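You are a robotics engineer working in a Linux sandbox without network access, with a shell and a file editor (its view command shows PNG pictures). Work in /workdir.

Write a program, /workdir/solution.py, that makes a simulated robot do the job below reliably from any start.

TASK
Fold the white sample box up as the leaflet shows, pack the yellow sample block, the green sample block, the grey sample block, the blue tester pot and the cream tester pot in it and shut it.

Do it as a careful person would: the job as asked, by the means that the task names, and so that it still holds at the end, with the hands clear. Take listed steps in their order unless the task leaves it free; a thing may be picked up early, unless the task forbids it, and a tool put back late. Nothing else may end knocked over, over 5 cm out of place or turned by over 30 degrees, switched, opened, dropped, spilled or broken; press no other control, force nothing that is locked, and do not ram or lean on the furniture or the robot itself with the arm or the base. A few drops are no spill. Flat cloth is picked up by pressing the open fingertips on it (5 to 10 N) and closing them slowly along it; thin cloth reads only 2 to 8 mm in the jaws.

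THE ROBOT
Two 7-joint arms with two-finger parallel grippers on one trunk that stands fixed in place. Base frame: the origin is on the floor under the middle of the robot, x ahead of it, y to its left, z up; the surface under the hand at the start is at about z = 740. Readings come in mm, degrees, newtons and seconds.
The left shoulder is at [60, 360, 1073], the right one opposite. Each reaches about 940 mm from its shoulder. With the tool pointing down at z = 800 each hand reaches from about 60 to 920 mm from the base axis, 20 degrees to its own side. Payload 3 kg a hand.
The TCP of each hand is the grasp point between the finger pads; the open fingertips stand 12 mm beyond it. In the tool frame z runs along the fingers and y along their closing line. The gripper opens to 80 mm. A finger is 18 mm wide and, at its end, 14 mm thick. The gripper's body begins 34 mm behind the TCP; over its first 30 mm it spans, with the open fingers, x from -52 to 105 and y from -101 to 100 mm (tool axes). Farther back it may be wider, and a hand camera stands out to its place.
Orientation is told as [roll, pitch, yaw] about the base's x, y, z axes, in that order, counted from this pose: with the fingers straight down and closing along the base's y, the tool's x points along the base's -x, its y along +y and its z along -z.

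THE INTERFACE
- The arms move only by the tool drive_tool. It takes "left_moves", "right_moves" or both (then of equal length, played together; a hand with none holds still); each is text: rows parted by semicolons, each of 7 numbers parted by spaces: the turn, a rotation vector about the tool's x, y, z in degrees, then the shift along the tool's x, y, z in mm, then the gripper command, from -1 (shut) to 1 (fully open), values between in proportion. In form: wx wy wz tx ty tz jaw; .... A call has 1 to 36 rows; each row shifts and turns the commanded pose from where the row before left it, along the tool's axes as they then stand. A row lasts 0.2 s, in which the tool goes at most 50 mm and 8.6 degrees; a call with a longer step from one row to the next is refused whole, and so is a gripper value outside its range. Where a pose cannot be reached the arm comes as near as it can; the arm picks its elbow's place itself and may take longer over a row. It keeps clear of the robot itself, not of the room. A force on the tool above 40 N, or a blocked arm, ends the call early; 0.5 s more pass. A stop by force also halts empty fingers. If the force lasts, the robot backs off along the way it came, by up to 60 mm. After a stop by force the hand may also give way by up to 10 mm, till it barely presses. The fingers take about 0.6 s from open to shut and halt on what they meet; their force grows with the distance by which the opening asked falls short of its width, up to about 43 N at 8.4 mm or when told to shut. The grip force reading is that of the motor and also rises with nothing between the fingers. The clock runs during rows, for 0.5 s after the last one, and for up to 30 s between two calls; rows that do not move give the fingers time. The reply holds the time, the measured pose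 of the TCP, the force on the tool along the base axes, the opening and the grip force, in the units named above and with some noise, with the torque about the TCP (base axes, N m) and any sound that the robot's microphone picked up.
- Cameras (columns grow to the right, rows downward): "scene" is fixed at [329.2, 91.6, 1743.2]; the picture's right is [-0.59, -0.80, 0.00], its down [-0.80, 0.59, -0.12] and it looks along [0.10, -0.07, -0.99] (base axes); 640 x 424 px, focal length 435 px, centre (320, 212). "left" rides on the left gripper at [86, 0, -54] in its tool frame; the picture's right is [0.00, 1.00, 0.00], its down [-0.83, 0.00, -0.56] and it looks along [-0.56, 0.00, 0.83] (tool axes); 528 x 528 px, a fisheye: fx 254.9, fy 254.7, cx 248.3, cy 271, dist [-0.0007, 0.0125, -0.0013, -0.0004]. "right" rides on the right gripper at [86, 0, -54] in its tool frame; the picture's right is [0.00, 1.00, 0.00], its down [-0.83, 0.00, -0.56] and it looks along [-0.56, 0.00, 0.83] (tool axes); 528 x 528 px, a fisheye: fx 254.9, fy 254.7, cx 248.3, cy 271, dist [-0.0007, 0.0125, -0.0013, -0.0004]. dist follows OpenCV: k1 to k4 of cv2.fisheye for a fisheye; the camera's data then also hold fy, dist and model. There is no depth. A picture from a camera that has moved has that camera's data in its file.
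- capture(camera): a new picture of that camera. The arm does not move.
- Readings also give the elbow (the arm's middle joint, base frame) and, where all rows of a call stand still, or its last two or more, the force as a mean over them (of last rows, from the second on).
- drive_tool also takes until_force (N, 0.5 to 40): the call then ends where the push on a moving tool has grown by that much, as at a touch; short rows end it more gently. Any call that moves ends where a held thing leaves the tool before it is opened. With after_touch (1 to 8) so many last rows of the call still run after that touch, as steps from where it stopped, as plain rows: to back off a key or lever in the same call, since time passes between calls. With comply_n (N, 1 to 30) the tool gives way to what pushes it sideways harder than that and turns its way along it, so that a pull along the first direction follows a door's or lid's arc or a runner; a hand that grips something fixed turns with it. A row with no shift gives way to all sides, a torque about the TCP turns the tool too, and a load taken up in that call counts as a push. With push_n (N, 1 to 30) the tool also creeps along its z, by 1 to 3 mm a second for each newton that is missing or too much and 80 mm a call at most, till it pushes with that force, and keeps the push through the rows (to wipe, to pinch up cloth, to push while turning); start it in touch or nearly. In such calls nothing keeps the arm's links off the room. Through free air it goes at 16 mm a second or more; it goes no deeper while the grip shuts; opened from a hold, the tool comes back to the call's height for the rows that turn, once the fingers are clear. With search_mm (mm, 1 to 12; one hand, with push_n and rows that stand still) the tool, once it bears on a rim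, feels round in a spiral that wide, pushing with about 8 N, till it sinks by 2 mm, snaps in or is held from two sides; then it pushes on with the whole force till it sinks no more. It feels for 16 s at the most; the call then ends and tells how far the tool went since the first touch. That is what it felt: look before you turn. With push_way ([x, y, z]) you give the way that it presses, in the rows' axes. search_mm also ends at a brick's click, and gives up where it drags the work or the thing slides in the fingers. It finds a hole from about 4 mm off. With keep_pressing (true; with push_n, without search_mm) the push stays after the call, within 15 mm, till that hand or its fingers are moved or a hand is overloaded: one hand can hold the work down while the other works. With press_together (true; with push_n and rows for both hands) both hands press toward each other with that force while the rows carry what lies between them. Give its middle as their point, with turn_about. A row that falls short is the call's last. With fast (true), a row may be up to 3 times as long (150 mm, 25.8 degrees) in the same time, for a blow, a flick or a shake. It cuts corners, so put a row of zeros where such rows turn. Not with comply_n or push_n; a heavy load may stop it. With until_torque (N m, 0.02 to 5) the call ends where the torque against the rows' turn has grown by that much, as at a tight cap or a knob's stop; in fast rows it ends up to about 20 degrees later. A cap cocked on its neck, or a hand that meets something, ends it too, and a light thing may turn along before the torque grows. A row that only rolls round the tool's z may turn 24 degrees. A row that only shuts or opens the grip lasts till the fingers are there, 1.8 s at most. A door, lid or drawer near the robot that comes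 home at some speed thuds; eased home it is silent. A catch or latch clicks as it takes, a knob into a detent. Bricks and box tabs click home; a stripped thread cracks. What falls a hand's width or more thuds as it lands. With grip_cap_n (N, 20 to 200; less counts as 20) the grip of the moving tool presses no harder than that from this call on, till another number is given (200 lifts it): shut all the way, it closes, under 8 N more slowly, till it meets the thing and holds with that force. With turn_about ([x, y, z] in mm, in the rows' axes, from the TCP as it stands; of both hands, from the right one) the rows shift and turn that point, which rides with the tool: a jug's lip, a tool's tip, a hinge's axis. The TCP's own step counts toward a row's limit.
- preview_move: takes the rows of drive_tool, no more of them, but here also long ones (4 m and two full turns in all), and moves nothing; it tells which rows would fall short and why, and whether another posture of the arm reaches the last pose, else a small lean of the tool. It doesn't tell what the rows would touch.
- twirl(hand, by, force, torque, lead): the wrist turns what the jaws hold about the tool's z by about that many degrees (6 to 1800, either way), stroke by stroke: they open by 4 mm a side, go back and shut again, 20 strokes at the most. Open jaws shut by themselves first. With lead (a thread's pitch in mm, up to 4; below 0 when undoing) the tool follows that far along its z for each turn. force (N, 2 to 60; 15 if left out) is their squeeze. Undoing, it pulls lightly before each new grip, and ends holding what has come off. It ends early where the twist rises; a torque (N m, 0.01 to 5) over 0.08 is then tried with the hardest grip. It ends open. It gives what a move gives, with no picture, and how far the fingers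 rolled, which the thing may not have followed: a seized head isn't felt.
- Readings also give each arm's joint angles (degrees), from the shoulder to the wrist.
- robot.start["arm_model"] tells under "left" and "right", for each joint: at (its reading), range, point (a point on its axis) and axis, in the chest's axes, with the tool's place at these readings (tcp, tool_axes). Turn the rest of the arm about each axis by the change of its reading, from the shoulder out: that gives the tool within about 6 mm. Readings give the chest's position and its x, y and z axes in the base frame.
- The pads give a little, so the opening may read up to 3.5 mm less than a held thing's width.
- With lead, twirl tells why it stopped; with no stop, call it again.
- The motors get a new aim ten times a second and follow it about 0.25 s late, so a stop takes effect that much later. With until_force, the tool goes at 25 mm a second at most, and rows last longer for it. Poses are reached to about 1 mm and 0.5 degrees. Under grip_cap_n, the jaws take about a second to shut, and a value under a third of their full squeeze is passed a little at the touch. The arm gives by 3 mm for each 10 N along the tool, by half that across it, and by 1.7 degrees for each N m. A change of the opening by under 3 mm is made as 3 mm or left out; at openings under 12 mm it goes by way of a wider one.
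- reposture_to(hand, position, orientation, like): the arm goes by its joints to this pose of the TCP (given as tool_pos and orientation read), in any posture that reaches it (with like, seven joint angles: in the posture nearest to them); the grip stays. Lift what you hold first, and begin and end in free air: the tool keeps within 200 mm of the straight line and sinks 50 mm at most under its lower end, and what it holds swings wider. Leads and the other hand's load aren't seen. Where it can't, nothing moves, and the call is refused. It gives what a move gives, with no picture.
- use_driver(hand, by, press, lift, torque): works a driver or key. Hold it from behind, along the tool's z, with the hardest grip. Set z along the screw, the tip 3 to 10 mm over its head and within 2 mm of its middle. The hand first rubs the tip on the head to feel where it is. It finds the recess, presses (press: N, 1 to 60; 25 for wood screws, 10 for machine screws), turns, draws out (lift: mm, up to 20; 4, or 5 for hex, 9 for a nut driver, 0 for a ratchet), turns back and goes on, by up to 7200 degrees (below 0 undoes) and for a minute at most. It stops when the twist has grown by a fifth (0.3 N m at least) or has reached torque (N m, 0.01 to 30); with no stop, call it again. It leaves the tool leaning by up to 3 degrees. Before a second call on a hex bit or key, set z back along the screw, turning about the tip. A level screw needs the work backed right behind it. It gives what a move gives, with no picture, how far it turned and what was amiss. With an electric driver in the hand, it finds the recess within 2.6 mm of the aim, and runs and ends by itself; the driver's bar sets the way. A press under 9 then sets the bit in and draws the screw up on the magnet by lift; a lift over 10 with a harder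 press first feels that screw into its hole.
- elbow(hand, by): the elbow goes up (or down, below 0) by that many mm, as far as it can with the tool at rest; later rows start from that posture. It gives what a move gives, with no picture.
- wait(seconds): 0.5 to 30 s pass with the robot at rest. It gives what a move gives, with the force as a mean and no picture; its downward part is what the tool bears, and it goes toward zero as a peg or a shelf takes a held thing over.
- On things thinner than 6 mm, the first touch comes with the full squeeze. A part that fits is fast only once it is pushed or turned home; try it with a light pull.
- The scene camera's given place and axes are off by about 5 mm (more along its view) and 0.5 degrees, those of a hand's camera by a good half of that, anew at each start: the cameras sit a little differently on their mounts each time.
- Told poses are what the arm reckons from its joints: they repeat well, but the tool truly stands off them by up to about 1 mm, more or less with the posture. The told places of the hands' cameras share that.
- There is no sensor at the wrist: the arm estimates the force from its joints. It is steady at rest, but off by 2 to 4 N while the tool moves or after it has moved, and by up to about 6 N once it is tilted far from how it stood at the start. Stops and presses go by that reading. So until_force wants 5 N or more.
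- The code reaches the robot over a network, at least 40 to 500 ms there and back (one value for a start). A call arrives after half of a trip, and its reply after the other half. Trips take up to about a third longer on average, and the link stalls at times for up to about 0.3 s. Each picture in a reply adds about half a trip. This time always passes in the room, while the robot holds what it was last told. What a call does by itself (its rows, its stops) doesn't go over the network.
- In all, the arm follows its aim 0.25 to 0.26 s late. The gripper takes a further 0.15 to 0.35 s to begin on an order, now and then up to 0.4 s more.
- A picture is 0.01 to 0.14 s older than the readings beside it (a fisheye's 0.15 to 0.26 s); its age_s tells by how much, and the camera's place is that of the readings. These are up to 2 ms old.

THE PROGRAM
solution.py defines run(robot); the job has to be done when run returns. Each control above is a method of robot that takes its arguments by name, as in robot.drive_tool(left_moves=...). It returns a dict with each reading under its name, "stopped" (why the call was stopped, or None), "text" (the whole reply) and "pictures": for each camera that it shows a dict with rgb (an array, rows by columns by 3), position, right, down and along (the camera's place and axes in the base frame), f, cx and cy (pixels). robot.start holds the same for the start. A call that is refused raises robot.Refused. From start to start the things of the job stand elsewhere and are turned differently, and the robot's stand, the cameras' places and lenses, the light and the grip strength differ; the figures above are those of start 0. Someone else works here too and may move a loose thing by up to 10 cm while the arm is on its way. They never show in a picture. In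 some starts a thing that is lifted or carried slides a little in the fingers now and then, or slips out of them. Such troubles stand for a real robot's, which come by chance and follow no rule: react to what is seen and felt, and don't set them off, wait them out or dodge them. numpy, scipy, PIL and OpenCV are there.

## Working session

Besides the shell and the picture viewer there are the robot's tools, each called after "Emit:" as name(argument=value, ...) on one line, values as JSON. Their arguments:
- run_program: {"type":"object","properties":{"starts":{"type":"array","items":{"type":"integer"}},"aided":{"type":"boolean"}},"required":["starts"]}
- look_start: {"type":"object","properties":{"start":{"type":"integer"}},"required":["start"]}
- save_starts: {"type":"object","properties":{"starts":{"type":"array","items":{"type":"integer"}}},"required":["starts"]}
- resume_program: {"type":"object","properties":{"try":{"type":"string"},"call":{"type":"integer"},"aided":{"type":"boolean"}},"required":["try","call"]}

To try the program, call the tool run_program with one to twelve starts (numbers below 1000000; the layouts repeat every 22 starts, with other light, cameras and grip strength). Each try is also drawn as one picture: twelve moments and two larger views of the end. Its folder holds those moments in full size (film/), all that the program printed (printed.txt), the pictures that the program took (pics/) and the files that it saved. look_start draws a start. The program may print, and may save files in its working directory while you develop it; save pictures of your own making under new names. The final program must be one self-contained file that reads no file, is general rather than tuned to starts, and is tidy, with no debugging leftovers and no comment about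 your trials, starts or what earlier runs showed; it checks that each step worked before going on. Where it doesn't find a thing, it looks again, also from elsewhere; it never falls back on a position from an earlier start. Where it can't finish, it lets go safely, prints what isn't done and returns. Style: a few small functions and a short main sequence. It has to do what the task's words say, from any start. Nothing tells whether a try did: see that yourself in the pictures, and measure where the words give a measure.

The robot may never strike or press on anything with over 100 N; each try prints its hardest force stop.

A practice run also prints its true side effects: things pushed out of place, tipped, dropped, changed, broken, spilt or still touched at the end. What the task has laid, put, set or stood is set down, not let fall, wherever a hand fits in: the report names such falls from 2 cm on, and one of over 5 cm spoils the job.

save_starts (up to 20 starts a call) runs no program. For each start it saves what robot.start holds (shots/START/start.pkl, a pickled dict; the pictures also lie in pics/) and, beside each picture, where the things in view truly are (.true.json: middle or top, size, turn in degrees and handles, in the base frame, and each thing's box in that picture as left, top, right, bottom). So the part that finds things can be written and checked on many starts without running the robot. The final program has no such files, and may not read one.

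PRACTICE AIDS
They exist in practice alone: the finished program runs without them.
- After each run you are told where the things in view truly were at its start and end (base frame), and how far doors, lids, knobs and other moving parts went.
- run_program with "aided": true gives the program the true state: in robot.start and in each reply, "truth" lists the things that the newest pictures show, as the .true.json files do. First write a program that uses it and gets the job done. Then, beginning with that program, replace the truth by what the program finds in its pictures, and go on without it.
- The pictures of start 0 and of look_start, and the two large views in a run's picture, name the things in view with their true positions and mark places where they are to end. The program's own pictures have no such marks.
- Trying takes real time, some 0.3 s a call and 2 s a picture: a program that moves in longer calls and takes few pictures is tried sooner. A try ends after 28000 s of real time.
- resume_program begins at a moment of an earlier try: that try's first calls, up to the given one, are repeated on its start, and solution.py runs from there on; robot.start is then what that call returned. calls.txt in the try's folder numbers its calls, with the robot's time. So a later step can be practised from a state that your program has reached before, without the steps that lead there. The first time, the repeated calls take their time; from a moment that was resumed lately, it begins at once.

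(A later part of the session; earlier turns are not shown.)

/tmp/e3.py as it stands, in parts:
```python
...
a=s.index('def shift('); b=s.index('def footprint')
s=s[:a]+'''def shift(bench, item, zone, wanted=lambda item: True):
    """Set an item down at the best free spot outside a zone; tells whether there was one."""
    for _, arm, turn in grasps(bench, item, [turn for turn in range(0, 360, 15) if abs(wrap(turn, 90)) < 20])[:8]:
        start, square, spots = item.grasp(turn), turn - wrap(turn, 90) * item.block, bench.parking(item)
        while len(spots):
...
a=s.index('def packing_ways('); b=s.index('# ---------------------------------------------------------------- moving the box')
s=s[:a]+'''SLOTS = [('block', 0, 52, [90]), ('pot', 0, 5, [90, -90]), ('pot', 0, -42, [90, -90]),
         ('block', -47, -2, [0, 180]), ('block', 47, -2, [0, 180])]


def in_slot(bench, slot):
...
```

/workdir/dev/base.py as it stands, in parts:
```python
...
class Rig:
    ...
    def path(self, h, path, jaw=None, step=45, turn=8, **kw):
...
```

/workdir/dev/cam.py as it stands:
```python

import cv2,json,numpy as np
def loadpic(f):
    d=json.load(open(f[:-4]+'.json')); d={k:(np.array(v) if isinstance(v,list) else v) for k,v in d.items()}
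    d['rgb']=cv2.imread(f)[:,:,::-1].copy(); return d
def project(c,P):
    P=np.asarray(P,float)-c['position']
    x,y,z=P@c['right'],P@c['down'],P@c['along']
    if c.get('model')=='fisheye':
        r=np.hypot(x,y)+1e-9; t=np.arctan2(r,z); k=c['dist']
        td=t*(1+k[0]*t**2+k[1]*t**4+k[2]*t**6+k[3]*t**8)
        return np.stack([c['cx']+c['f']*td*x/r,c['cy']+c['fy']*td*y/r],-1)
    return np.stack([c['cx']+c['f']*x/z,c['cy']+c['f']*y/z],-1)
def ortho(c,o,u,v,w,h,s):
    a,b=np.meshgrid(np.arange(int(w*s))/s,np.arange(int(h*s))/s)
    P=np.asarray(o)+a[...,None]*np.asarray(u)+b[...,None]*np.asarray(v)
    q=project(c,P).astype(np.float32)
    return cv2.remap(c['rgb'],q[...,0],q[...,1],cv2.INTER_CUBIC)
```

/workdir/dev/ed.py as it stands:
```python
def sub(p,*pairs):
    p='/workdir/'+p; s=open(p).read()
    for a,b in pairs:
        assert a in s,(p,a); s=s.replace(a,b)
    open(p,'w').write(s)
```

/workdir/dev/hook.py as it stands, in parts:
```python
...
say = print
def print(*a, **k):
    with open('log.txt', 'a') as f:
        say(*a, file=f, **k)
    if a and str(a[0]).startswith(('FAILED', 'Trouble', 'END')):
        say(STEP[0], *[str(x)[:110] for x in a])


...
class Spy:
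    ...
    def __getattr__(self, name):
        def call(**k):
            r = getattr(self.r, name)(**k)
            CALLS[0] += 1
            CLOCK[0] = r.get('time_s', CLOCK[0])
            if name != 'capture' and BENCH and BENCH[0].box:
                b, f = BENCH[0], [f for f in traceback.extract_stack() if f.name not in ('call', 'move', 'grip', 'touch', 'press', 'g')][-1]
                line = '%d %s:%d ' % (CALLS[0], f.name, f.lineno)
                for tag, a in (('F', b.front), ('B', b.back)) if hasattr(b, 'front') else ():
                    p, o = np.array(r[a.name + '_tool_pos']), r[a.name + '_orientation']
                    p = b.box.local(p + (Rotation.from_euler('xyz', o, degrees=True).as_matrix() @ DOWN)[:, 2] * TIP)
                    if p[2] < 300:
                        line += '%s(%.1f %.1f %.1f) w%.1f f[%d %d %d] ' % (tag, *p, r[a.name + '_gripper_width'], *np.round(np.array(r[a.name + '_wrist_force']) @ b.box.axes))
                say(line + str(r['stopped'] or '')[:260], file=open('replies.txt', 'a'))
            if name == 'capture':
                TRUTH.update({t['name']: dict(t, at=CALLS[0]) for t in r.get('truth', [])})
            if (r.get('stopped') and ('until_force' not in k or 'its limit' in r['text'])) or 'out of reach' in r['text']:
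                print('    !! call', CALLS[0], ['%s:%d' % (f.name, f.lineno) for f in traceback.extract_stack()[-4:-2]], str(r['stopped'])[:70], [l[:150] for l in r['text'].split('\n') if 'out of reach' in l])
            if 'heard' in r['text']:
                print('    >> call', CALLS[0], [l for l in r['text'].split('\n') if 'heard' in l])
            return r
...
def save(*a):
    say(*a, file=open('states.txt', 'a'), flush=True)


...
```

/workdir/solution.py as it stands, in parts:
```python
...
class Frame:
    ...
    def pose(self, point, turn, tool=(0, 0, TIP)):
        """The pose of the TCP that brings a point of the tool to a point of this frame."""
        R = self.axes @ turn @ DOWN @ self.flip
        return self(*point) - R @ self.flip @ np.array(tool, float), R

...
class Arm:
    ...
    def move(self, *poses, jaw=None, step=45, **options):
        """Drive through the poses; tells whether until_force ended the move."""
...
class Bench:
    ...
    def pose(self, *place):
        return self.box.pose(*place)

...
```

Emit:
run_program(starts=[1,5,13,20], aided=true)

```text
start 1: the program ran to its end; ended at 1232 s after 580 calls; force stops 0; side effects: none; picture: runs/071_start1/film.png
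truly, at the start (base frame, mm): white sample box middle [734.0, 64.0, 742.0], turned 164.0 degrees; yellow sample block middle [447.0, -153.0, 749.0], turned -168.0 degrees; white sample box inside top [734.0, 63.0, 743.0], turned 164.0 degrees; green sample block middle [523.0, 6.0, 749.0], turned -103.0 degrees; grey sample block middle [545.0, 124.0, 749.0], turned 68.0 degrees; blue tester pot middle [599.0, 259.0, 749.0], turned 72.0 degrees; cream tester pot middle [594.0, 326.0, 749.0], turned 15.0 degrees; white sample box right front ear middle [662.0, 196.0, 742.0], turned to 0.0 degrees (shut 90.0, open 0.0); white sample box lid flap middle [654.0, -225.0, 741.0], turned to -0.0 degrees (shut 90.0, open 0.0); white sample box lid middle [680.0, -133.0, 741.0], turned to 0.1 degrees (shut 90.0, open 0.0); white sample box right lid wing middle [587.0, -111.0, 741.0], turned to 0.0 degrees (shut 90.0, open 0.0); leaflet middle [356.0, 133.0, 873.0], turned 85.0 degrees; white sample box left lid wing middle [770.0, -162.0, 741.0], turned to 0.0 degrees (shut 90.0, open 0.0); white sample box inner wall middle [777.0, 217.0, 742.0], turned to 0.0 degrees (shut 90.0, open 0.0); white sample box right side middle [633.0, 93.0, 742.0], turned to -0.0 degrees (shut 90.0, open 0.0); white sample box wall top middle [770.0, 192.0, 742.0], turned to 0.0 degrees (shut 90.0, open 0.0)
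truly, at the end (base frame, mm): white sample box middle [621.0, 7.0, 742.0], turned 176.0 degrees; yellow sample block middle [466.0, -293.0, 749.0], turned 175.0 degrees; white sample box inside top [621.0, 5.0, 743.0], turned 176.0 degrees; green sample block middle [556.0, 244.0, 759.0], turned -96.0 degrees; grey sample block middle [646.0, 247.0, 758.0], turned 87.0 degrees; blue tester pot middle [599.0, 259.0, 749.0], turned 72.0 degrees; cream tester pot middle [594.0, 326.0, 749.0], turned 15.0 degrees; white sample box right front ear middle [574.0, 89.0, 765.0], turned to 89.6 degrees (shut 90.0, open 0.0); white sample box wall top middle [627.0, 85.0, 789.0], turned to 89.1 degrees (shut 90.0, open 0.0); white sample box front wall middle [627.0, 89.0, 765.0], turned to 89.4 degrees (shut 90.0, open 0.0); white sample box inner wall middle [627.0, 82.0, 765.0], turned to 90.0 degrees (shut 90.0, open 0.0); leaflet middle [356.0, 133.0, 873.0], turned 85.0 degrees; white sample box right side middle [539.0, 13.0, 765.0], turned to 89.2 degrees (shut 90.0, open 0.0); white sample box left side middle [703.0, 1.0, 765.0], turned to 89.2 degrees (shut 90.0, open 0.0); white sample box right back ear middle [560.0, -69.0, 765.0], turned to 86.0 degrees (shut 90.0, open 0.0); white sample box left back ear middle [670.0, -77.0, 765.0], turned to 86.1 degrees (shut 90.0, open 0.0)
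truly, parts that move: white sample box right front ear turns from 90 (shut) to 0 (open) degrees: 0 at the start, -10.1 to 146 on the way, 89.6 at the end; white sample box lid flap turns from 90 (shut) to 0 (open) degrees: -0 at the start, -0 to -0 on the way, 0 at the end; white sample box lid turns from 90 (shut) to 0 (open) degrees: 0.1 at the start, -0.1 to 0.7 on the way, 0 at the end; white sample box right lid wing turns from 90 (shut) to 0 (open) degrees: 0 at the start, 0 to 0.1 on the way, 0.1 at the end; white sample box left lid wing turns from 90 (shut) to 0 (open) degrees: 0 at the start, 0 to 0.1 on the way, 0.1 at the end; white sample box inner wall turns from 90 (shut) to 0 (open) degrees: 0 at the start, -1.3 to 108 on the way, 90 at the end; white sample box right side turns from 90 (shut) to 0 (open) degrees: -0 at the start, -0 to 139.3 on the way, 89.2 at the end; white sample box wall top turns from 90 (shut) to 0 (open) degrees: 0 at the start, -0.3 to 97.9 on the way, 89.1 at the end
1 Trouble: the card did not fold
8 Trouble: the green sample block is not where it was
8 Trouble: the green sample block is not where it was
8 Trouble: the green sample block is not where it was
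8 Trouble: the green sample block is not where it was
8 Trouble: the green sample block is not where it was
8 FAILED AssertionError() []
8 END 580 rs=89 ls=89 lfe=90 rfe=90 lbe=85 fw=89 iw=90 rbe=85 wt=89

start 5: the program ran to its end; ended at 586 s after 277 calls; force stops 1, the hardest at 40 N; side effects: sample box is still touched; sample box left side is still touched; picture: runs/071_start5/film.png
truly, at the start (base frame, mm): white sample box middle [734.0, 27.0, 741.0], turned 0.0 degrees; yellow sample block middle [583.0, -51.0, 751.0], turned 71.0 degrees; white sample box inside top [734.0, 28.0, 743.0], turned 0.0 degrees; green sample block middle [710.0, -228.0, 749.0], turned -80.0 degrees; grey sample block middle [569.0, 22.0, 749.0], turned 0.0 degrees; blue tester pot middle [587.0, 103.0, 751.0], turned 147.0 degrees; cream tester pot middle [622.0, 237.0, 752.0], turned -9.0 degrees; white sample box left lid wing middle [638.0, 234.0, 741.0], turned to -0.0 degrees (shut 90.0, open 0.0); white sample box lid middle [733.0, 232.0, 741.0], turned to 0.0 degrees (shut 90.0, open 0.0); white sample box lid flap middle [732.0, 327.0, 741.0], turned to 0.0 degrees (shut 90.0, open 0.0); white sample box left back ear middle [628.0, 131.0, 741.0], turned to 0.0 degrees (shut 90.0, open 0.0); white sample box left front ear middle [629.0, -81.0, 741.0], turned to 0.0 degrees (shut 90.0, open 0.0); white sample box inner wall middle [735.0, -132.0, 741.0], turned to -0.0 degrees (shut 90.0, open 0.0); white sample box back wall middle [733.0, 132.0, 741.0], turned to 0.0 degrees (shut 90.0, open 0.0); white sample box wall top middle [735.0, -106.0, 741.0], turned to -0.0 degrees (shut 90.0, open 0.0); sprayer pump barrel middle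 [396.0, -393.0, 815.0], turned 120.0 degrees
truly, at the end (base frame, mm): white sample box middle [779.0, 20.0, 741.0], turned 7.0 degrees; yellow sample block middle [612.0, -351.0, 749.0], turned 99.0 degrees; white sample box inside top [779.0, 22.0, 743.0], turned 7.0 degrees; green sample block middle [710.0, -228.0, 749.0], turned -80.0 degrees; grey sample block middle [569.0, 22.0, 749.0], turned 0.0 degrees; blue tester pot middle [584.0, 242.0, 749.0], turned 93.0 degrees; cream tester pot middle [618.0, -145.0, 749.0], turned -172.0 degrees; white sample box back wall middle [767.0, 125.0, 741.0], turned to 0.0 degrees (shut 90.0, open 0.0); white sample box left side middle [695.0, 11.0, 765.0], turned to 82.3 degrees (shut 90.0, open 0.0); white sample box right side middle [884.0, 33.0, 742.0], turned to 0.0 degrees (shut 90.0, open 0.0); white sample box right back ear middle [872.0, 137.0, 742.0], turned to 0.0 degrees (shut 90.0, open 0.0); white sample box left front ear middle [708.0, -96.0, 765.0], turned to -0.5 degrees (shut 90.0, open 0.0); white sample box left back ear middle [683.0, 115.0, 765.0], turned to -0.5 degrees (shut 90.0, open 0.0); white sample box lid middle [756.0, 224.0, 741.0], turned to -0.0 degrees (shut 90.0, open 0.0); white sample box front wall middle [792.0, -84.0, 742.0], turned to 0.0 degrees (shut 90.0, open 0.0); white sample box right lid wing middle [850.0, 238.0, 742.0], turned to 0.0 degrees (shut 90.0, open 0.0)
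truly, parts that move: white sample box left lid wing turns from 90 (shut) to 0 (open) degrees: -0 at the start, -0 to -0 on the way, 0 at the end; white sample box lid turns from 90 (shut) to 0 (open) degrees: 0 at the start, -0.1 to 0 on the way, -0 at the end; white sample box lid flap turns from 90 (shut) to 0 (open) degrees: 0 at the start, 0 to 0 on the way, 0 at the end; white sample box left back ear turns from 90 (shut) to 0 (open) degrees: 0 at the start, -7.3 to 0 on the way, -0.5 at the end; white sample box left front ear turns from 90 (shut) to 0 (open) degrees: 0 at the start, -7.3 to 0 on the way, -0.5 at the end; white sample box inner wall turns from 90 (shut) to 0 (open) degrees: -0 at the start, -0 to -0 on the way, -0 at the end; white sample box back wall turns from 90 (shut) to 0 (open) degrees: 0 at the start, 0 to 0.1 on the way, 0 at the end; white sample box wall top turns from 90 (shut) to 0 (open) degrees: -0 at the start, -0 to -0 on the way, -0 at the end
1 Trouble: the right arm was held up
1 Trouble: the right arm was held up
1 Trouble: the right arm has no room
1 Trouble: the right arm has no room
1 Trouble: the right arm was held up
1 FAILED AssertionError() []
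1 END 277 ls=82

start 13: the program ran to its end; ended at 574 s after 265 calls; force stops 3, the hardest at 40 N; side effects: sample box is still touched; picture: runs/071_start13/film.png
truly, at the start (base frame, mm): white sample box middle [710.0, -209.0, 742.0], turned 9.0 degrees; yellow sample block middle [417.0, -244.0, 749.0], turned -78.0 degrees; white sample box inside top [710.0, -207.0, 743.0], turned 9.0 degrees; green sample block middle [511.0, -93.0, 749.0], turned 59.0 degrees; grey sample block middle [542.0, 260.0, 749.0], turned -36.0 degrees; blue tester pot middle [503.0, 3.0, 749.0], turned 130.0 degrees; cream tester pot middle [523.0, 122.0, 749.0], turned -141.0 degrees; white sample box lid flap middle [665.0, 88.0, 741.0], turned to -0.0 degrees (shut 90.0, open 0.0); white sample box lid middle [679.0, -6.0, 741.0], turned to 0.1 degrees (shut 90.0, open 0.0); white sample box left lid wing middle [585.0, -18.0, 741.0], turned to 0.0 degrees (shut 90.0, open 0.0); white sample box right lid wing middle [773.0, 11.0, 741.0], turned to 0.0 degrees (shut 90.0, open 0.0); white sample box left front ear middle [623.0, -331.0, 742.0], turned to 0.0 degrees (shut 90.0, open 0.0); white sample box left side middle [606.0, -225.0, 742.0], turned to -0.0 degrees (shut 90.0, open 0.0); leaflet middle [349.0, 36.0, 873.0], turned 92.0 degrees; white sample box front wall middle [726.0, -313.0, 742.0], turned to 0.0 degrees (shut 90.0, open 0.0); white sample box wall top middle [731.0, -340.0, 742.0], turned to 0.0 degrees (shut 90.0, open 0.0)
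truly, at the end (base frame, mm): white sample box middle [720.0, -87.0, 741.0], turned 2.0 degrees; white sample box inside top [720.0, -85.0, 743.0], turned 2.0 degrees; green sample block middle [511.0, -93.0, 749.0], turned 59.0 degrees; grey sample block middle [542.0, 260.0, 749.0], turned -36.0 degrees; blue tester pot middle [503.0, 3.0, 749.0], turned 130.0 degrees; cream tester pot middle [523.0, 122.0, 749.0], turned -141.0 degrees; white sample box back wall middle [717.0, 18.0, 741.0], turned to 0.0 degrees (shut 90.0, open 0.0); white sample box left side middle [636.0, -90.0, 765.0], turned to 84.2 degrees (shut 90.0, open 0.0); white sample box right side middle [825.0, -83.0, 742.0], turned to 0.0 degrees (shut 90.0, open 0.0); white sample box right back ear middle [821.0, 21.0, 742.0], turned to 0.1 degrees (shut 90.0, open 0.0); white sample box left front ear middle [640.0, -197.0, 765.0], turned to -0.7 degrees (shut 90.0, open 0.0); white sample box left back ear middle [632.0, 15.0, 765.0], turned to -0.7 degrees (shut 90.0, open 0.0); white sample box front wall middle [724.0, -192.0, 742.0], turned to 0.0 degrees (shut 90.0, open 0.0); white sample box lid middle [713.0, 118.0, 741.0], turned to -0.0 degrees (shut 90.0, open 0.0); white sample box right lid wing middle [808.0, 125.0, 742.0], turned to 0.1 degrees (shut 90.0, open 0.0); white sample box right front ear middle [829.0, -191.0, 742.0], turned to 0.0 degrees (shut 90.0, open 0.0)
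truly, parts that move: white sample box lid flap turns from 90 (shut) to 0 (open) degrees: -0 at the start, -0 to -0 on the way, 0 at the end; white sample box lid turns from 90 (shut) to 0 (open) degrees: 0.1 at the start, -0.1 to 0.1 on the way, -0 at the end; white sample box left lid wing turns from 90 (shut) to 0 (open) degrees: 0 at the start, 0 to 0.1 on the way, 0.1 at the end; white sample box right lid wing turns from 90 (shut) to 0 (open) degrees: 0 at the start, 0 to 0.1 on the way, 0.1 at the end; white sample box left front ear turns from 90 (shut) to 0 (open) degrees: 0 at the start, -14 to 0 on the way, -0.7 at the end; white sample box left side turns from 90 (shut) to 0 (open) degrees: -0 at the start, -0 to 141.2 on the way, 84.2 at the end; white sample box front wall turns from 90 (shut) to 0 (open) degrees: 0 at the start, 0 to 0 on the way, 0 at the end; white sample box wall top turns from 90 (shut) to 0 (open) degrees: 0 at the start, 0 to 0 on the way, -0 at the end
1 Trouble: the right arm was held up
1 Trouble: the right arm was held up
1 Trouble: the right arm was held up
1 Trouble: the right arm was held up
1 Trouble: the right arm was held up
1 FAILED AssertionError() []
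1 END 265 ls=84

start 20: the program ran to its end; ended at 1799 s after 887 calls; force stops 0; side effects: none; picture: runs/071_start20/film.png
truly, at the start (base frame, mm): white sample box middle [744.0, 167.0, 742.0], turned -10.0 degrees; yellow sample block middle [533.0, 152.0, 749.0], turned 63.0 degrees; white sample box inside top [744.0, 168.0, 743.0], turned -10.0 degrees; green sample block middle [572.0, 378.0, 749.0], turned 165.0 degrees; grey sample block middle [531.0, -108.0, 749.0], turned 29.0 degrees; blue tester pot middle [504.0, 32.0, 749.0], turned 66.0 degrees; cream tester pot middle [535.0, 237.0, 749.0], turned -178.0 degrees; leaflet middle [351.0, 144.0, 873.0], turned 93.0 degrees; white sample box left back ear middle [658.0, 288.0, 742.0], turned to -0.0 degrees (shut 90.0, open 0.0); sprayer pump barrel middle [346.0, -343.0, 815.0], turned 120.0 degrees; white sample box left side middle [640.0, 184.0, 742.0], turned to -0.0 degrees (shut 90.0, open 0.0); white sample box left front ear middle [622.0, 78.0, 742.0], turned to 0.0 degrees (shut 90.0, open 0.0); white sample box left lid wing middle [685.0, 388.0, 741.0], turned to 0.0 degrees (shut 90.0, open 0.0); white sample box inner wall middle [717.0, 10.0, 742.0], turned to 0.0 degrees (shut 90.0, open 0.0); white sample box wall top middle [721.0, 36.0, 742.0], turned to 0.0 degrees (shut 90.0, open 0.0); white sample box front wall middle [726.0, 63.0, 742.0], turned to 0.0 degrees (shut 90.0, open 0.0)
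truly, at the end (base frame, mm): white sample box middle [639.0, -171.0, 741.0], turned 2.0 degrees; yellow sample block middle [517.0, -288.0, 749.0], turned 93.0 degrees; white sample box inside top [639.0, -170.0, 743.0], turned 2.0 degrees; green sample block middle [572.0, 378.0, 749.0], turned 165.0 degrees; grey sample block middle [519.0, -337.0, 749.0], turned -178.0 degrees; blue tester pot middle [512.0, -241.0, 749.0], turned 83.0 degrees; cream tester pot middle [512.0, 313.0, 749.0], turned -156.0 degrees; white sample box left front ear middle [590.0, -252.0, 765.0], turned to 89.6 degrees (shut 90.0, open 0.0); white sample box left side middle [558.0, -175.0, 765.0], turned to 89.8 degrees (shut 90.0, open 0.0); white sample box wall top middle [642.0, -250.0, 789.0], turned to 89.3 degrees (shut 90.0, open 0.0); white sample box inner wall middle [642.0, -246.0, 765.0], turned to 89.9 degrees (shut 90.0, open 0.0); white sample box front wall middle [643.0, -253.0, 765.0], turned to 89.4 degrees (shut 90.0, open 0.0); white sample box left back ear middle [581.0, -94.0, 765.0], turned to 86.2 degrees (shut 90.0, open 0.0); sprayer pump barrel middle [346.0, -343.0, 815.0], turned 120.0 degrees; white sample box right front ear middle [695.0, -248.0, 765.0], turned to 89.6 degrees (shut 90.0, open 0.0); white sample box back wall middle [635.0, -71.0, 756.0], turned to 37.0 degrees (shut 90.0, open 0.0)
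truly, parts that move: white sample box left back ear turns from 90 (shut) to 0 (open) degrees: -0 at the start, -13 to 146.4 on the way, 86.2 at the end; white sample box left side turns from 90 (shut) to 0 (open) degrees: -0 at the start, -0 to 140.7 on the way, 89.8 at the end; white sample box left front ear turns from 90 (shut) to 0 (open) degrees: 0 at the start, -13 to 146.4 on the way, 89.6 at the end; white sample box left lid wing turns from 90 (shut) to 0 (open) degrees: 0 at the start, 0 to 151.7 on the way, 77.2 at the end; white sample box inner wall turns from 90 (shut) to 0 (open) degrees: 0 at the start, -1.2 to 109.5 on the way, 89.9 at the end; white sample box wall top turns from 90 (shut) to 0 (open) degrees: 0 at the start, -0.3 to 98.1 on the way, 89.3 at the end; white sample box front wall turns from 90 (shut) to 0 (open) degrees: 0 at the start, -1.1 to 90.5 on the way, 89.4 at the end; white sample box back wall turns from 90 (shut) to 0 (open) degrees: -0.1 at the start, -1.1 to 39.8 on the way, 37 at the end
1 Trouble: the card did not fold
2 Trouble: a sample slipped out of the fingers
11 Trouble: the box has been moved
11 Trouble: the box has been moved
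11 Trouble: the box has been moved
11 Trouble: the box has been moved
11 Trouble: the box has been moved
11 FAILED AssertionError() []
11 END 887 ls=90 rs=89 rfe=90 lfe=90 rbe=85 fw=89 lbe=86 wt=89 iw=90 tilt=0 bw=37 lf=48 llw=91
```

```bash
cd /workdir; sed 's/^1:(.*//' /tmp/dv_front.txt | grep . | cut -c1-110; ./pr 71 13 | cut -c1-250 | head -30
```

```text
0 side 1 leaf [715, 31, -94.0] ok {'shift': 5, 'slide': 3, 'carry_tray': 2}
 1 fold_side/put | lim 0 r2@rd19;
 1 fold_side/let_go | lim 3 l1@ld35;
 1 fold_side/slide | lim 0 l1@ld11;
2 side -1 leaf [701, -27, -87.0] ok {'shift': 5, 'slide': 3, 'carry_tray': 2}
 3 fold_ear/fold_ear | lim 0 r1@rd21; q6 5 r@rd14;
 4 fold_ear/fold_ear | lim 0 r1@rd21; q6 5 r@rd14;
 16 pack/take | leaf 9 lbody@ld19;
3 side -1 leaf [812, -42, -86] ok {'shift': 3, 'slide': 3, 'carry_tray': 4}
 16 pack/carry_tray | lim 3 l1@ld41;
 17 pack/take | leaf 9 lbody@ld19;
4 side 1 leaf [688, -40, -91.0] ok {'shift': 3, 'slide': 3, 'carry_tray': 2}
 17 pack/take | leaf 9 rbody@rd19;
6 side -1 leaf [849, 88, -82] ok {'shift': 5, 'slide': 3, 'carry_tray': 6}
7 side -1 leaf [709, 98, -92] ok {'shift': 3, 'slide': 3, 'carry_tray': 2}
8 side -1 leaf [816, 57, -90.0] ok {'shift': 5, 'slide': 3, 'carry_tray': 4}
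 1 fold_side/slide | lim 0 r1@rd13;
 16 pack/take | leaf 9 lbody@ld19;
 17 pack/take | leaf 9 lbody@ld19;
9 side 1 leaf [703, 57, -85.0] ok {'shift': 4, 'slide': 3, 'carry_tray': 2}
 1 fold_side/let_go | lim 3 l1@ld35;
 1 fold_side/slide | lim 0 l1@ld11;
 13 pack/carry_tray | lim 3 r1@rd42;
 16 pack/put | leaf 9 lcam@ld82;
 17 pack/take | leaf 9 lbody@ld19;
10 side -1 leaf [708, -81, -93] ok {'shift': 2, 'slide': 3, 'carry_tray': 2}
 8 raise_back/raise_back | q6 1 r@rd52;
 9 fold_flap/let_go | q6 0 r@rd37;
11 side -1 leaf [754, 43, -89.0] ok {'shift': 3, 'slide': 3, 'carry_tray': 4}
 16 pack/carry_tray | lim 0 l1@ld41;
 17 pack/take | leaf 9 lbody@ld19;
14 side -1 leaf [727, -2, -89.0] ok {'shift': 3, 'slide': 3, 'carry_tray': 4}
 1 fold_side/scoop | lim 0 l1@ld12;
 1 fold_side/overbend | lim 0 l1@ld16;
 13 pack/carry_tray | lim 1 l1@ld42;
 16 pack/carry_tray | lim 1 l1@ld41;
 16 pack/take | leaf 7 lbody@ld19;
15 side -1 leaf [814, 19, -93] ok {'shift': 4, 'slide': 3, 'carry_tray': 6}
 1 fold_side/slide | lim 4 r1@rd11;
 17 pack/take | leaf 9 rbody@rd19;
16 side -1 leaf [733, -24, -94.0] ok {'shift': 2, 'slide': 3, 'carry_tray': 4}
 16 pack/carry_tray | lim 1 l1@ld41;
17 side -1 leaf [758, 51, -90] ok {'shift': 4, 'slide': 3, 'carry_tray': 4}
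 16 pack/carry_tray | lim 1 l1@ld41;
 17 pack/take | leaf 9 lbody@ld19;
18 side -1 leaf [745, -150, -84] ok {'shift': 2, 'slide': 3, 'carry_tray': 2}
19 side 1 leaf [745, -18, -93] ok {'shift': 2, 'slide': 3, 'carry_tray': 2}
 13 pack/carry_tray | lim 4 r1@rd42;
21 side -1 leaf [742, -89, -83] ok {'shift': 5, 'slide': 3, 'carry_tray': 2}
 1 fold_side/put | lim 4 r3@rd19; leaf 3 lcam@ld65;
 1 fold_side/let_go | lim 4 r1@rd35;
 1 fold_side/slide | lim 0 r1@rd19;
 17 pack/put | leaf 8 lcam@ld81;
# 071_start13
== 0 find the blank t=0 cpu=0
    leaflet [440.9  40.4  91.4] 9.7
    end 392
    tour left
    mount [-0.  -2.5  2.7 -2.6 -1.  -0.2]
    tour right
    mount [ 0.8  0.9  2.5  1.3 -1.7  0.1]
    leaflet [445.4  42.6  91.6] 9.8
== 1 fold a side up t=72 cpu=9
    call 44 box [ 710.9 -210.1    8.6] 8:0.92 120:0.92 (0.9 -1.1 -0.4)
    call 63 box [716.1 -98.7   4.2] 4:0.26 4:0.65 104:0.26 104:0.65 8:0.74 120:0.90 (0.1 -0.7 0.2)
    call 82 box [715.5 -88.1   2.3] 4:0.26 4:0.84 104:0.26 104:0.84 8:0.90 120:0.90 (0.5 -1.1 0.3)
    scoop 0.2 -5.3 5.2 -2.1
    !! call 107 ['rest:426', 'rise:339'] None ['right hand out of reach, approached as far as the arm can: row 1 (row 1: the arm would meet the other arm; short by 22.0 mm and 0.0 degrees)']
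Trouble: the right arm was held up
    call 121 box [721.  -89.8   3.2] 4:0.24 4:0.67 104:0.24 104:0.67 8:0.91 120:0.91 (1.0 -0.8 0.2)
    scoop 0.3 -7.2 5.1 -3.3
    !! call 146 ['rest:426', 'rise:339'] None ['right hand out of reach, approached as far as the arm can: row 1 (row 1: the arm would meet the other arm; short by 22.0 mm and 0.0 degrees)']
Trouble: the right arm was held up
    call 160 box [725.1 -91.9   3.7] 4:0.12 4:0.69 104:0.12 104:0.69 8:0.59 120:0.59 (0.1 -0.9 -0.3) ls=12
    call 179 box [719.5 -88.3   2.5] 4:0.21 4:0.60 104:0.21 104:0.60 8:0.61 120:0.61 (0.5 -1.3 -0.5) ls=84
    !! call 191 ['fold_side:916', 'scoop:872'] stopped in row 3 (right hand): the force on the tool passed its limit  []
Trouble: the right arm was held up
    call 205 box [721.6 -89.2   2.4] 4:0.04 4:0.46 104:0.11 104:0.46 8:0.60 120:0.60 (0.6 -0.2 -0.6)
    !! call 217 ['fold_side:916', 'scoop:872'] stopped in row 3 (right hand): the force on the tool passed its limit  []
Trouble: the right arm was held up
    call 231 box [724.5 -91.4   2.4] 4:0.06 4:0.46 104:0.10 104:0.46 8:0.60 120:0.60 (0.5 -0.4 0.4)
    call 250 box [718.2 -86.2   1.9] 4:0.21 4:0.58 104:0.21 104:0.58 8:0.61 120:0.61 (1.2 -0.2 -0.1)
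    !! call 262 ['fold_side:916', 'scoop:872'] stopped in row 3 (right hand): the force on the tool passed its limit  []
```

```bash
cd /workdir; grep -h scoop runs/071_start{1,5,20}/log.txt runs/064_start2/log.txt | tr -s ' ' | tr '\n' ';'; echo; sed -n '/^10[3-7] /p' runs/071_start13/replies.txt | cut -c1-150; sed -n '107,108p' runs/071_start13/calls.txt | cut -c1-300; grep '!!' runs/071_start5/log.txt | cut -c1-200; grep -A14 '== 11' runs/071_start20/log.txt | cut -c1-130; ls runs/071_start13 runs/071_start13/pics | head -20
```

```text
 scoop -0.6 -4.6 5.3 -2.9; scoop -0.4 -4.4 5.6 -2.9; scoop -0.5 -3.6 5.3 -0.6; scoop -0.2 0.2 4.9 0.2; scoop -0.0 -5.8 4.8 -2.5; scoop -0.1 -8.9 5.5 -3.0; !! call 274 ['fold_side:916', 'scoop:872'] stopped in row 3 (right hand): the force on the tool passed its limit []; scoop 0.1 -4.9 5.4 -1.7; scoop 0.4 -6.9 5.2 -2.9; scoop 0.4 -3.2 5.4 -2.9; scoop 0.4 -0.0 4.9 -0.4; scoop 0.0 -1.0 4.5 0.4; scoop 0.1 -0.9 4.3 -2.3; scoop 0.1 -1.5 5.4 -2.9; scoop 0.0 -2.9 5.3 -2.0; scoop 0.2 -0.9 4.9 -0.8; scoop 0.1 0.7 4.4 -0.4; scoop 0.3 -1.8 4.4 -1.1; scoop 0.5 -0.2 4.3 -0.3;
103 overbend:901 F(-62.5 -19.3 22.2) w0.0 f[0 1 0] B(37.2 48.9 3.2) w63.6 f[3 2 27] 
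104 overbend:902 F(-62.6 -19.5 22.4) w0.0 f[0 1 0] B(36.6 48.4 3.2) w63.7 f[2 1 27] 
105 overbend:903 F(-110.1 -19.6 64.3) w0.0 f[1 -1 -2] B(36.6 48.4 3.2) w63.7 f[1 1 27] 
106 rise:337 F(-110.2 -19.3 64.0) w0.0 f[1 -1 -2] B(36.6 48.4 3.2) w63.7 f[1 2 27] 
107 rise:339 F(-110.5 -20.2 65.6) w0.0 f[1 0 -2] B(36.6 48.4 3.2) w63.7 f[2 2 27] 
107 243.2 s drive_tool
108 244.5 s wait
    !! call 173 ['rest:426', 'rise:339'] None ['right hand out of reach, approached as far as the arm can: row 1 (row 1: the arm would meet the other arm; short by 23.0 mm and 0.0 degrees)']
    !! call 212 ['rest:426', 'rise:339'] None ['right hand out of reach, approached as far as the arm can: row 1 (row 1: the arm would meet the other arm; short by 14.0 mm and 0.0 degrees)']
    !! call 274 ['fold_side:916', 'scoop:872'] stopped in row 3 (right hand): the force on the tool passed its limit  []
== 11 fold the far wing in t=1594 cpu=304
    call 785 box [ 714.1 -172.8    2.1] 4:0.06 8:0.82 120:0.82 (1.1 -16.8 0.1)
    took yellow sample block right 54.6 yellow(-2.0 -0.8 0.2)
    call 807 box [ 716.  -173.2    2.5] 4:0.07 4:0.88 104:0.12 104:0.88 8:0.82 120:0.82 (3.0 -17.2 0.5) llw=91
    call 826 box [ 602.1 -134.1  -15.3] 4:0.97 4:0.38 104:0.97 104:0.41 8:0.08 120:0.29 (-36.9 36.9 -17.3) tilt=0
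Trouble: the box has been moved
    call 839 box [ 595.1 -132.2  -17.3] 4:0.00 4:0.03 104:0.05 104:0.38 8:0.31 120:0.30 (-43.9 38.8 -19.3)
Trouble: the box has been moved
    call 852 box [ 600.9 -134.9  -15.5] 4:0.00 4:-0.01 104:0.11 104:0.38 8:0.29 120:0.29 (-38.1 36.1 -17.5)
Trouble: the box has been moved
    call 865 box [ 604.8 -135.   -14.6] 4:0.00 4:0.00 104:0.14 104:0.37 8:0.29 120:0.29 (-34.2 36.0 -16.6)
Trouble: the box has been moved
    call 878 box [ 597.5 -133.1  -16.6] 4:0.00 4:-0.01 104:0.11 104:0.37 8:0.30 120:0.28 (-41.5 37.9 -18.6)
Trouble: the box has been moved
FAILED AssertionError() []
runs/071_start13:
calls.txt
film
film.png
log.txt
pics
printed.txt
replies.txt
solution.py
states.txt

runs/071_start13/pics:
000_left.json
000_left.png
000_right.json
000_right.png
000_scene.json
000_scene.png
010_left.json
010_left.png
```

```bash
cd /workdir; cat dev/ov.py | head -40; ls runs/071_start20/pics | grep '^82[0-9].*png'; sed -n '/^81[0-9] /p;/^82[0-2] /p' runs/071_start20/replies.txt | cut -c1-120; python3 -c "
from PIL import Image
import glob
fs=sorted(glob.glob('/workdir/runs/071_start20/pics/82[3-6]_*.png'))
W=Image.new('RGB',(528*2,380))
for i,f in enumerate(fs[:2]): W.paste(Image.open(f).convert('RGB'),(528*i,0))
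W.save('/tmp/a.png')"
```

```text
"""helpers: G=build(); views(run, nos); draw(view, shape, pose)"""
import sys,json,glob; sys.path[:0]=['.','dev']
import numpy as np,cv2
from cam import loadpic
def build():
    G={'note':lambda *a:None}; exec(compile(''.join(open(f).read() for f in sorted(glob.glob('src/[a-e]_*.py'))),'sol','exec'),G); return G
G=build(); globals().update({k:v for k,v in G.items() if not k.startswith('__')})
def rundir(run,start='*'): return glob.glob('runs/%03d_start%s'%(run,start))[0]
def views(run,nos,start='*'):
    d=rundir(run,start); st=json.loads(open(d+'/states.txt').read().split('\n')[-2].split(' ',2)[2]); out=[]
    for n in nos:
        f=glob.glob(d+'/pics/%03d_*.png'%n)[0]; pic=loadpic(f); out.append(View(pic,np.array(st['mounts']['right' in f])))
    return out
def pix(v,P):
    r,c=np.indices(v.bright.shape).astype(float); return np.c_[v.sample(c,P),v.sample(r,P)]
def draw(v,shapes,k=3,pad=40):
    Ps=[pix(v,P) for P in shapes]; c=np.nanmean(np.vstack(Ps),0); h=int(np.nanmax(np.abs(np.vstack(Ps)-c))+pad); k=500/(2*h)
    im=cv2.warpAffine(np.ascontiguousarray(v.lens['rgb'][...,::-1]),np.array([[k,0,250-k*c[0]],[0,k,250-k*c[1]]]),(500,500),flags=cv2.INTER_CUBIC)
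    for P,col in zip(Ps,((0,0,255),(0,200,0),(255,0,0),(0,255,255))):
        for p in P[np.isfinite(P).all(1)]: cv2.circle(im,tuple(((p-c)*k+250).round().astype(int).tolist()),1,col,-1)
    return im
def at(shape,x,y,yaw,side=1): 
    F=Frame(x,y,yaw,side); return shape[:,:3]@F.axes.T+F.origin
import re
def pairs(run,start='*'):
    """rest-view pairs with the step and true pose printed for them"""
    d=rundir(run,start); fs=sorted(glob.glob(d+'/pics/*.png'),key=lambda f:int(f.split('/')[-1].split('_')[0])); out=[]; st=None; log=[]
    rest=lambda f:np.abs(np.abs(json.load(open(f[:-4]+'.json'))['position'])-[514,300,1184]).max()<12
    for l in open((glob.glob(d+'/log.txt')+[d+'/printed.txt'])[0]):
        if l.startswith('=='): st=int(l.split()[1])
        m=re.search(r'box \[(.*?)\].*\((.*?)\)',l)
        if m: log.append((st,np.array(m[1].split(),float)-np.array(m[2].split(),float)))
    P=[(a,b) for a,b in zip(fs,fs[1:]) if 'left' in a and 'right' in b and rest(a) and rest(b)]
    if st is not None and '== 0 ' in open((glob.glob(d+'/log.txt')+[d+'/printed.txt'])[0]).read(): P=P[1:]
    return [(s,t,[int(f.split('/')[-1].split('_')[0]) for f in p]) for (s,t),p in zip(log,P)]
810 look:297 B(-1.3 149.7 96.8) w80.1 f[0 -1 -1] 
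812 look:297 B(-1.3 149.7 96.8) w80.1 f[0 -1 -1] 
814 slide:789 B(-0.2 148.6 9.2) w80.1 f[-1 0 0] 
815 slide:789 B(-0.3 149.1 3.5) w80.1 f[0 1 -1] stopped in row 6 (left hand): the force on the tool changed by as much a
816 slide:789 B(0.3 148.9 3.2) w79.6 f[-5 3 13] 
817 slide:790 B(-94.5 154.6 3.3) w79.3 f[6 -1 12] 
818 rise:337 B(5.8 147.0 3.2) w79.3 f[6 -2 12] 
819 rise:339 B(0.8 148.6 109.2) w80.1 f[1 0 -1] 
820 rise:337 B(0.6 148.2 109.1) w80.1 f[1 0 -1] 
821 rise:339 B(1.0 148.4 198.1) w80.1 f[0 0 -2] 
822 go:402 
```

View /tmp/a.png

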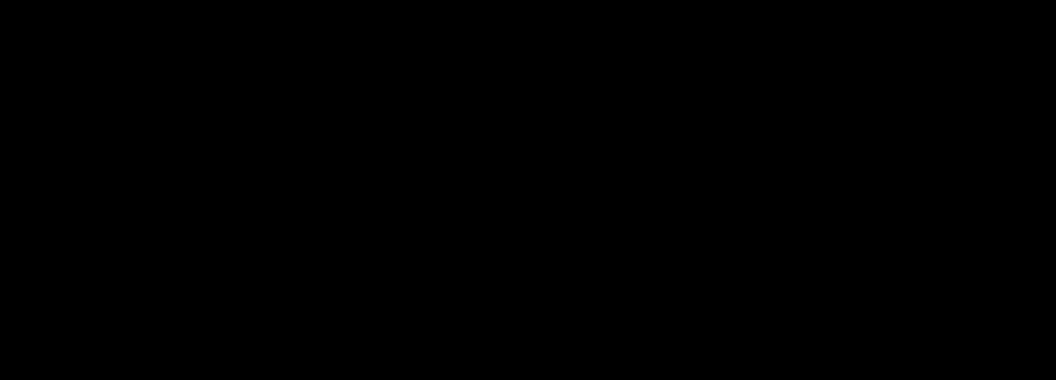

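```bash
cd /workdir; ls runs/071_start20/pics/*.png | sed 's/.*\///' | sort -n | tail -28 | tr '\n' ' '; cat > pv <<'E'
#!/usr/bin/env python3
"""pv RUN START n1 n2 .. -> /tmp/a.png (top 380 rows of each picture)"""
import sys,glob
from PIL import Image
d=glob.glob('/workdir/runs/%03d_start%s'%(int(sys.argv[1]),sys.argv[2]))[0]
fs=[glob.glob(d+'/pics/%03d_*.png'%int(n))[0] for n in sys.argv[3:]]
W=Image.new('RGB',(528*len(fs),380))
for i,f in enumerate(fs): W.paste(Image.open(f).convert('RGB'),(528*i,0))
W.save('/tmp/a.png')
E
chmod +x pv; grep -c capture runs/071_start20/calls.txt; awk '/capture/{n++} $1==826{print n}' runs/071_start20/calls.txt
```

```text
847_left.png 862_left.png 864_right.png 868_left.png 870_right.png 881_left.png 883_right.png 887_right.png 889_left.png 894_left.png 896_right.png 901_right.png 903_left.png 908_left.png 910_right.png 914_right.png 916_left.png 921_left.png 923_right.png 927_right.png 929_left.png 934_left.png 936_right.png 941_right.png 943_left.png 944_left.png 945_right.png 946_scene.png 163
142
```

```bash
cd /workdir; cat > pv <<'E'
#!/usr/bin/env python3
"""pv RUN START call1 call2 .. -> /tmp/a.png (top 380 rows of the picture captured at or just before each call)"""
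import sys,glob
from PIL import Image
d=glob.glob('/workdir/runs/%03d_start%s'%(int(sys.argv[1]),sys.argv[2]))[0]
caps=[int(l.split()[0]) for l in open(d+'/calls.txt') if 'capture' in l]
pics=[f for f in sorted(glob.glob(d+'/pics/*.png'),key=lambda f:int(f.split('/')[-1].split('_')[0]))][::-1][:len(caps)][::-1]
caps=caps[-len(pics):]
fs=[[f for c,f in zip(caps,pics) if c<=int(n)][-1] for n in sys.argv[3:]]; print(*[f.split('/')[-1] for f in fs])
W=Image.new('RGB',(528*len(fs),380))
for i,f in enumerate(fs): W.paste(Image.open(f).convert('RGB'),(528*i,0))
W.save('/tmp/a.png')
E
./pv 71 20 824 826
```

```text
881_left.png 883_right.png
```

View /tmp/a.png

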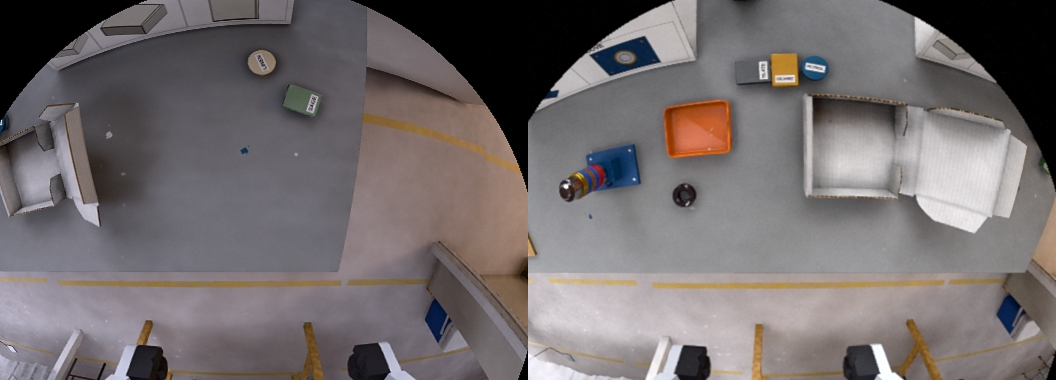

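```bash
cd /workdir
python3 - <<'E'
import sys; sys.path.insert(0,'dev')
from ed import sub
sub('dev/hook.py',("if 'out of reach' in l])\n","if 'out of reach' in l], *[np.round(r[n + '_joint angles']).astype(int).tolist() for n in ('left', 'right')])\n"))
E
./mk 71:13 1; cat >> solution.py <<'E'
def test(b):
    for a in b.arms: say(a.name, a.joints.tolist(), a.pose[0].round())
    f=b.front
    for d in ((-10,0,0),(0,-10,0),(0,0,10)):
        for k in range(3):
            try: f.move((f.aim[0]+np.array(d),f.aim[1]))
            except Trouble as e: say('blocked')
            say(d,[a.joints.tolist() for a in b.arms])
E
```

```text
resume 071_start13 call 40
```

Emit:
resume_program(try="071_start13", call=107)

```text
start 13: the program ran to its end; ended at 253 s after 9 calls; force stops 0; side effects: sample box is still touched; picture: runs/072_start13/film.png
truly, at the start (base frame, mm): white sample box middle [710.0, -209.0, 742.0], turned 9.0 degrees; yellow sample block middle [417.0, -244.0, 749.0], turned -78.0 degrees; white sample box inside top [710.0, -207.0, 743.0], turned 9.0 degrees; green sample block middle [511.0, -93.0, 749.0], turned 59.0 degrees; grey sample block middle [542.0, 260.0, 749.0], turned -36.0 degrees; blue tester pot middle [503.0, 3.0, 749.0], turned 130.0 degrees; cream tester pot middle [523.0, 122.0, 749.0], turned -141.0 degrees; white sample box lid flap middle [665.0, 88.0, 741.0], turned to -0.0 degrees (shut 90.0, open 0.0); white sample box lid middle [679.0, -6.0, 741.0], turned to 0.1 degrees (shut 90.0, open 0.0); white sample box left lid wing middle [585.0, -18.0, 741.0], turned to 0.0 degrees (shut 90.0, open 0.0); white sample box right lid wing middle [773.0, 11.0, 741.0], turned to 0.0 degrees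 (shut 90.0, open 0.0); white sample box left front ear middle [623.0, -331.0, 742.0], turned to 0.0 degrees (shut 90.0, open 0.0); white sample box left side middle [606.0, -225.0, 742.0], turned to -0.0 degrees (shut 90.0, open 0.0); leaflet middle [349.0, 36.0, 873.0], turned 92.0 degrees; white sample box front wall middle [726.0, -313.0, 742.0], turned to 0.0 degrees (shut 90.0, open 0.0); white sample box wall top middle [731.0, -340.0, 742.0], turned to 0.0 degrees (shut 90.0, open 0.0)
truly, at the end (base frame, mm): white sample box middle [721.0, -90.0, 741.0], turned 3.0 degrees; yellow sample block middle [417.0, -244.0, 749.0], turned -78.0 degrees; white sample box inside top [721.0, -88.0, 743.0], turned 3.0 degrees; green sample block middle [511.0, -93.0, 749.0], turned 59.0 degrees; grey sample block middle [542.0, 260.0, 749.0], turned -36.0 degrees; blue tester pot middle [503.0, 3.0, 749.0], turned 130.0 degrees; cream tester pot middle [523.0, 122.0, 749.0], turned -141.0 degrees; white sample box back wall middle [715.0, 16.0, 742.0], turned to 0.0 degrees (shut 90.0, open 0.0); white sample box right side middle [826.0, -84.0, 742.0], turned to 0.0 degrees (shut 90.0, open 0.0); white sample box right back ear middle [820.0, 21.0, 742.0], turned to 0.0 degrees (shut 90.0, open 0.0); white sample box left side middle [617.0, -96.0, 746.0], turned to 12.1 degrees (shut 90.0, open 0.0); white sample box left front ear middle [623.0, -203.0, 746.0], turned to 0.0 degrees (shut 90.0, open 0.0); white sample box left back ear middle [611.0, 9.0, 746.0], turned to 0.0 degrees (shut 90.0, open 0.0); white sample box lid middle [709.0, 115.0, 742.0], turned to -0.0 degrees (shut 90.0, open 0.0); white sample box front wall middle [727.0, -195.0, 742.0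], turned to -0.0 degrees (shut 90.0, open 0.0); white sample box right lid wing middle [804.0, 124.0, 742.0], turned to 0.1 degrees (shut 90.0, open 0.0)
truly, parts that move: white sample box lid flap turns from 90 (shut) to 0 (open) degrees: -0 at the start, -0 to -0 on the way, 0 at the end; white sample box lid turns from 90 (shut) to 0 (open) degrees: 0.1 at the start, -0.1 to 0.1 on the way, -0 at the end; white sample box left lid wing turns from 90 (shut) to 0 (open) degrees: 0 at the start, 0 to 0.1 on the way, 0.1 at the end; white sample box right lid wing turns from 90 (shut) to 0 (open) degrees: 0 at the start, 0 to 0.1 on the way, 0.1 at the end; white sample box left front ear turns from 90 (shut) to 0 (open) degrees: 0 at the start, 0 to 0 on the way, 0 at the end; white sample box left side turns from 90 (shut) to 0 (open) degrees: -0 at the start, -0 to 38 on the way, 12.1 at the end; white sample box front wall turns from 90 (shut) to 0 (open) degrees: 0 at the start, 0 to 0 on the way, -0 at the end; white sample box wall top turns from 90 (shut) to 0 (open) degrees: 0 at the start, 0 to 0 on the way, -0 at the end
left [24.4, 74.0, 9.7, 47.2, -5.9, 56.5, -57.3] [750. -37. 755.]
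right [-31.8, 49.2, 52.7, 117.0, -42.5, 33.8, -47.1] [ 606. -116.  818.]
(-10, 0, 0) [[24.4, 74.0, 9.7, 47.2, -5.9, 56.5, -57.3], [-32.4, 48.2, 52.9, 119.1, -42.7, 32.7, -46.3]]
(-10, 0, 0) [[24.4, 74.0, 9.7, 47.2, -5.9, 56.5, -57.3], [-32.9, 47.2, 53.1, 121.1, -42.9, 31.6, -45.6]]
(-10, 0, 0) [[24.4, 74.0, 9.7, 47.2, -5.9, 56.5, -57.3], [-33.4, 46.1, 53.3, 123.0, -43.1, 30.6, -44.8]]
(0, -10, 0) [[24.4, 74.0, 9.7, 47.2, -5.9, 56.5, -57.3], [-34.8, 45.9, 53.5, 123.7, -42.9, 30.5, -45.9]]
(0, -10, 0) [[24.4, 74.0, 9.7, 47.2, -5.9, 56.5, -57.3], [-36.3, 45.6, 53.7, 124.5, -42.8, 30.4, -46.9]]
(0, -10, 0) [[24.4, 74.0, 9.7, 47.2, -5.9, 56.5, -57.3], [-37.7, 45.3, 54.0, 125.1, -42.6, 30.4, -48.0]]
(0, 0, 10) [[24.4, 74.0, 9.7, 47.2, -5.9, 56.5, -57.3], [-38.8, 44.2, 55.4, 125.6, -41.6, 31.2, -48.3]]
(0, 0, 10) [[24.4, 74.0, 9.7, 47.2, -5.9, 56.5, -57.3], [-39.9, 43.4, 57.0, 125.8, -40.5, 32.1, -48.9]]
(0, 0, 10) [[24.4, 74.0, 9.7, 47.2, -5.9, 56.5, -57.3], [-41.1, 42.5, 58.5, 126.0, -39.4, 33.1, -49.4]]
```

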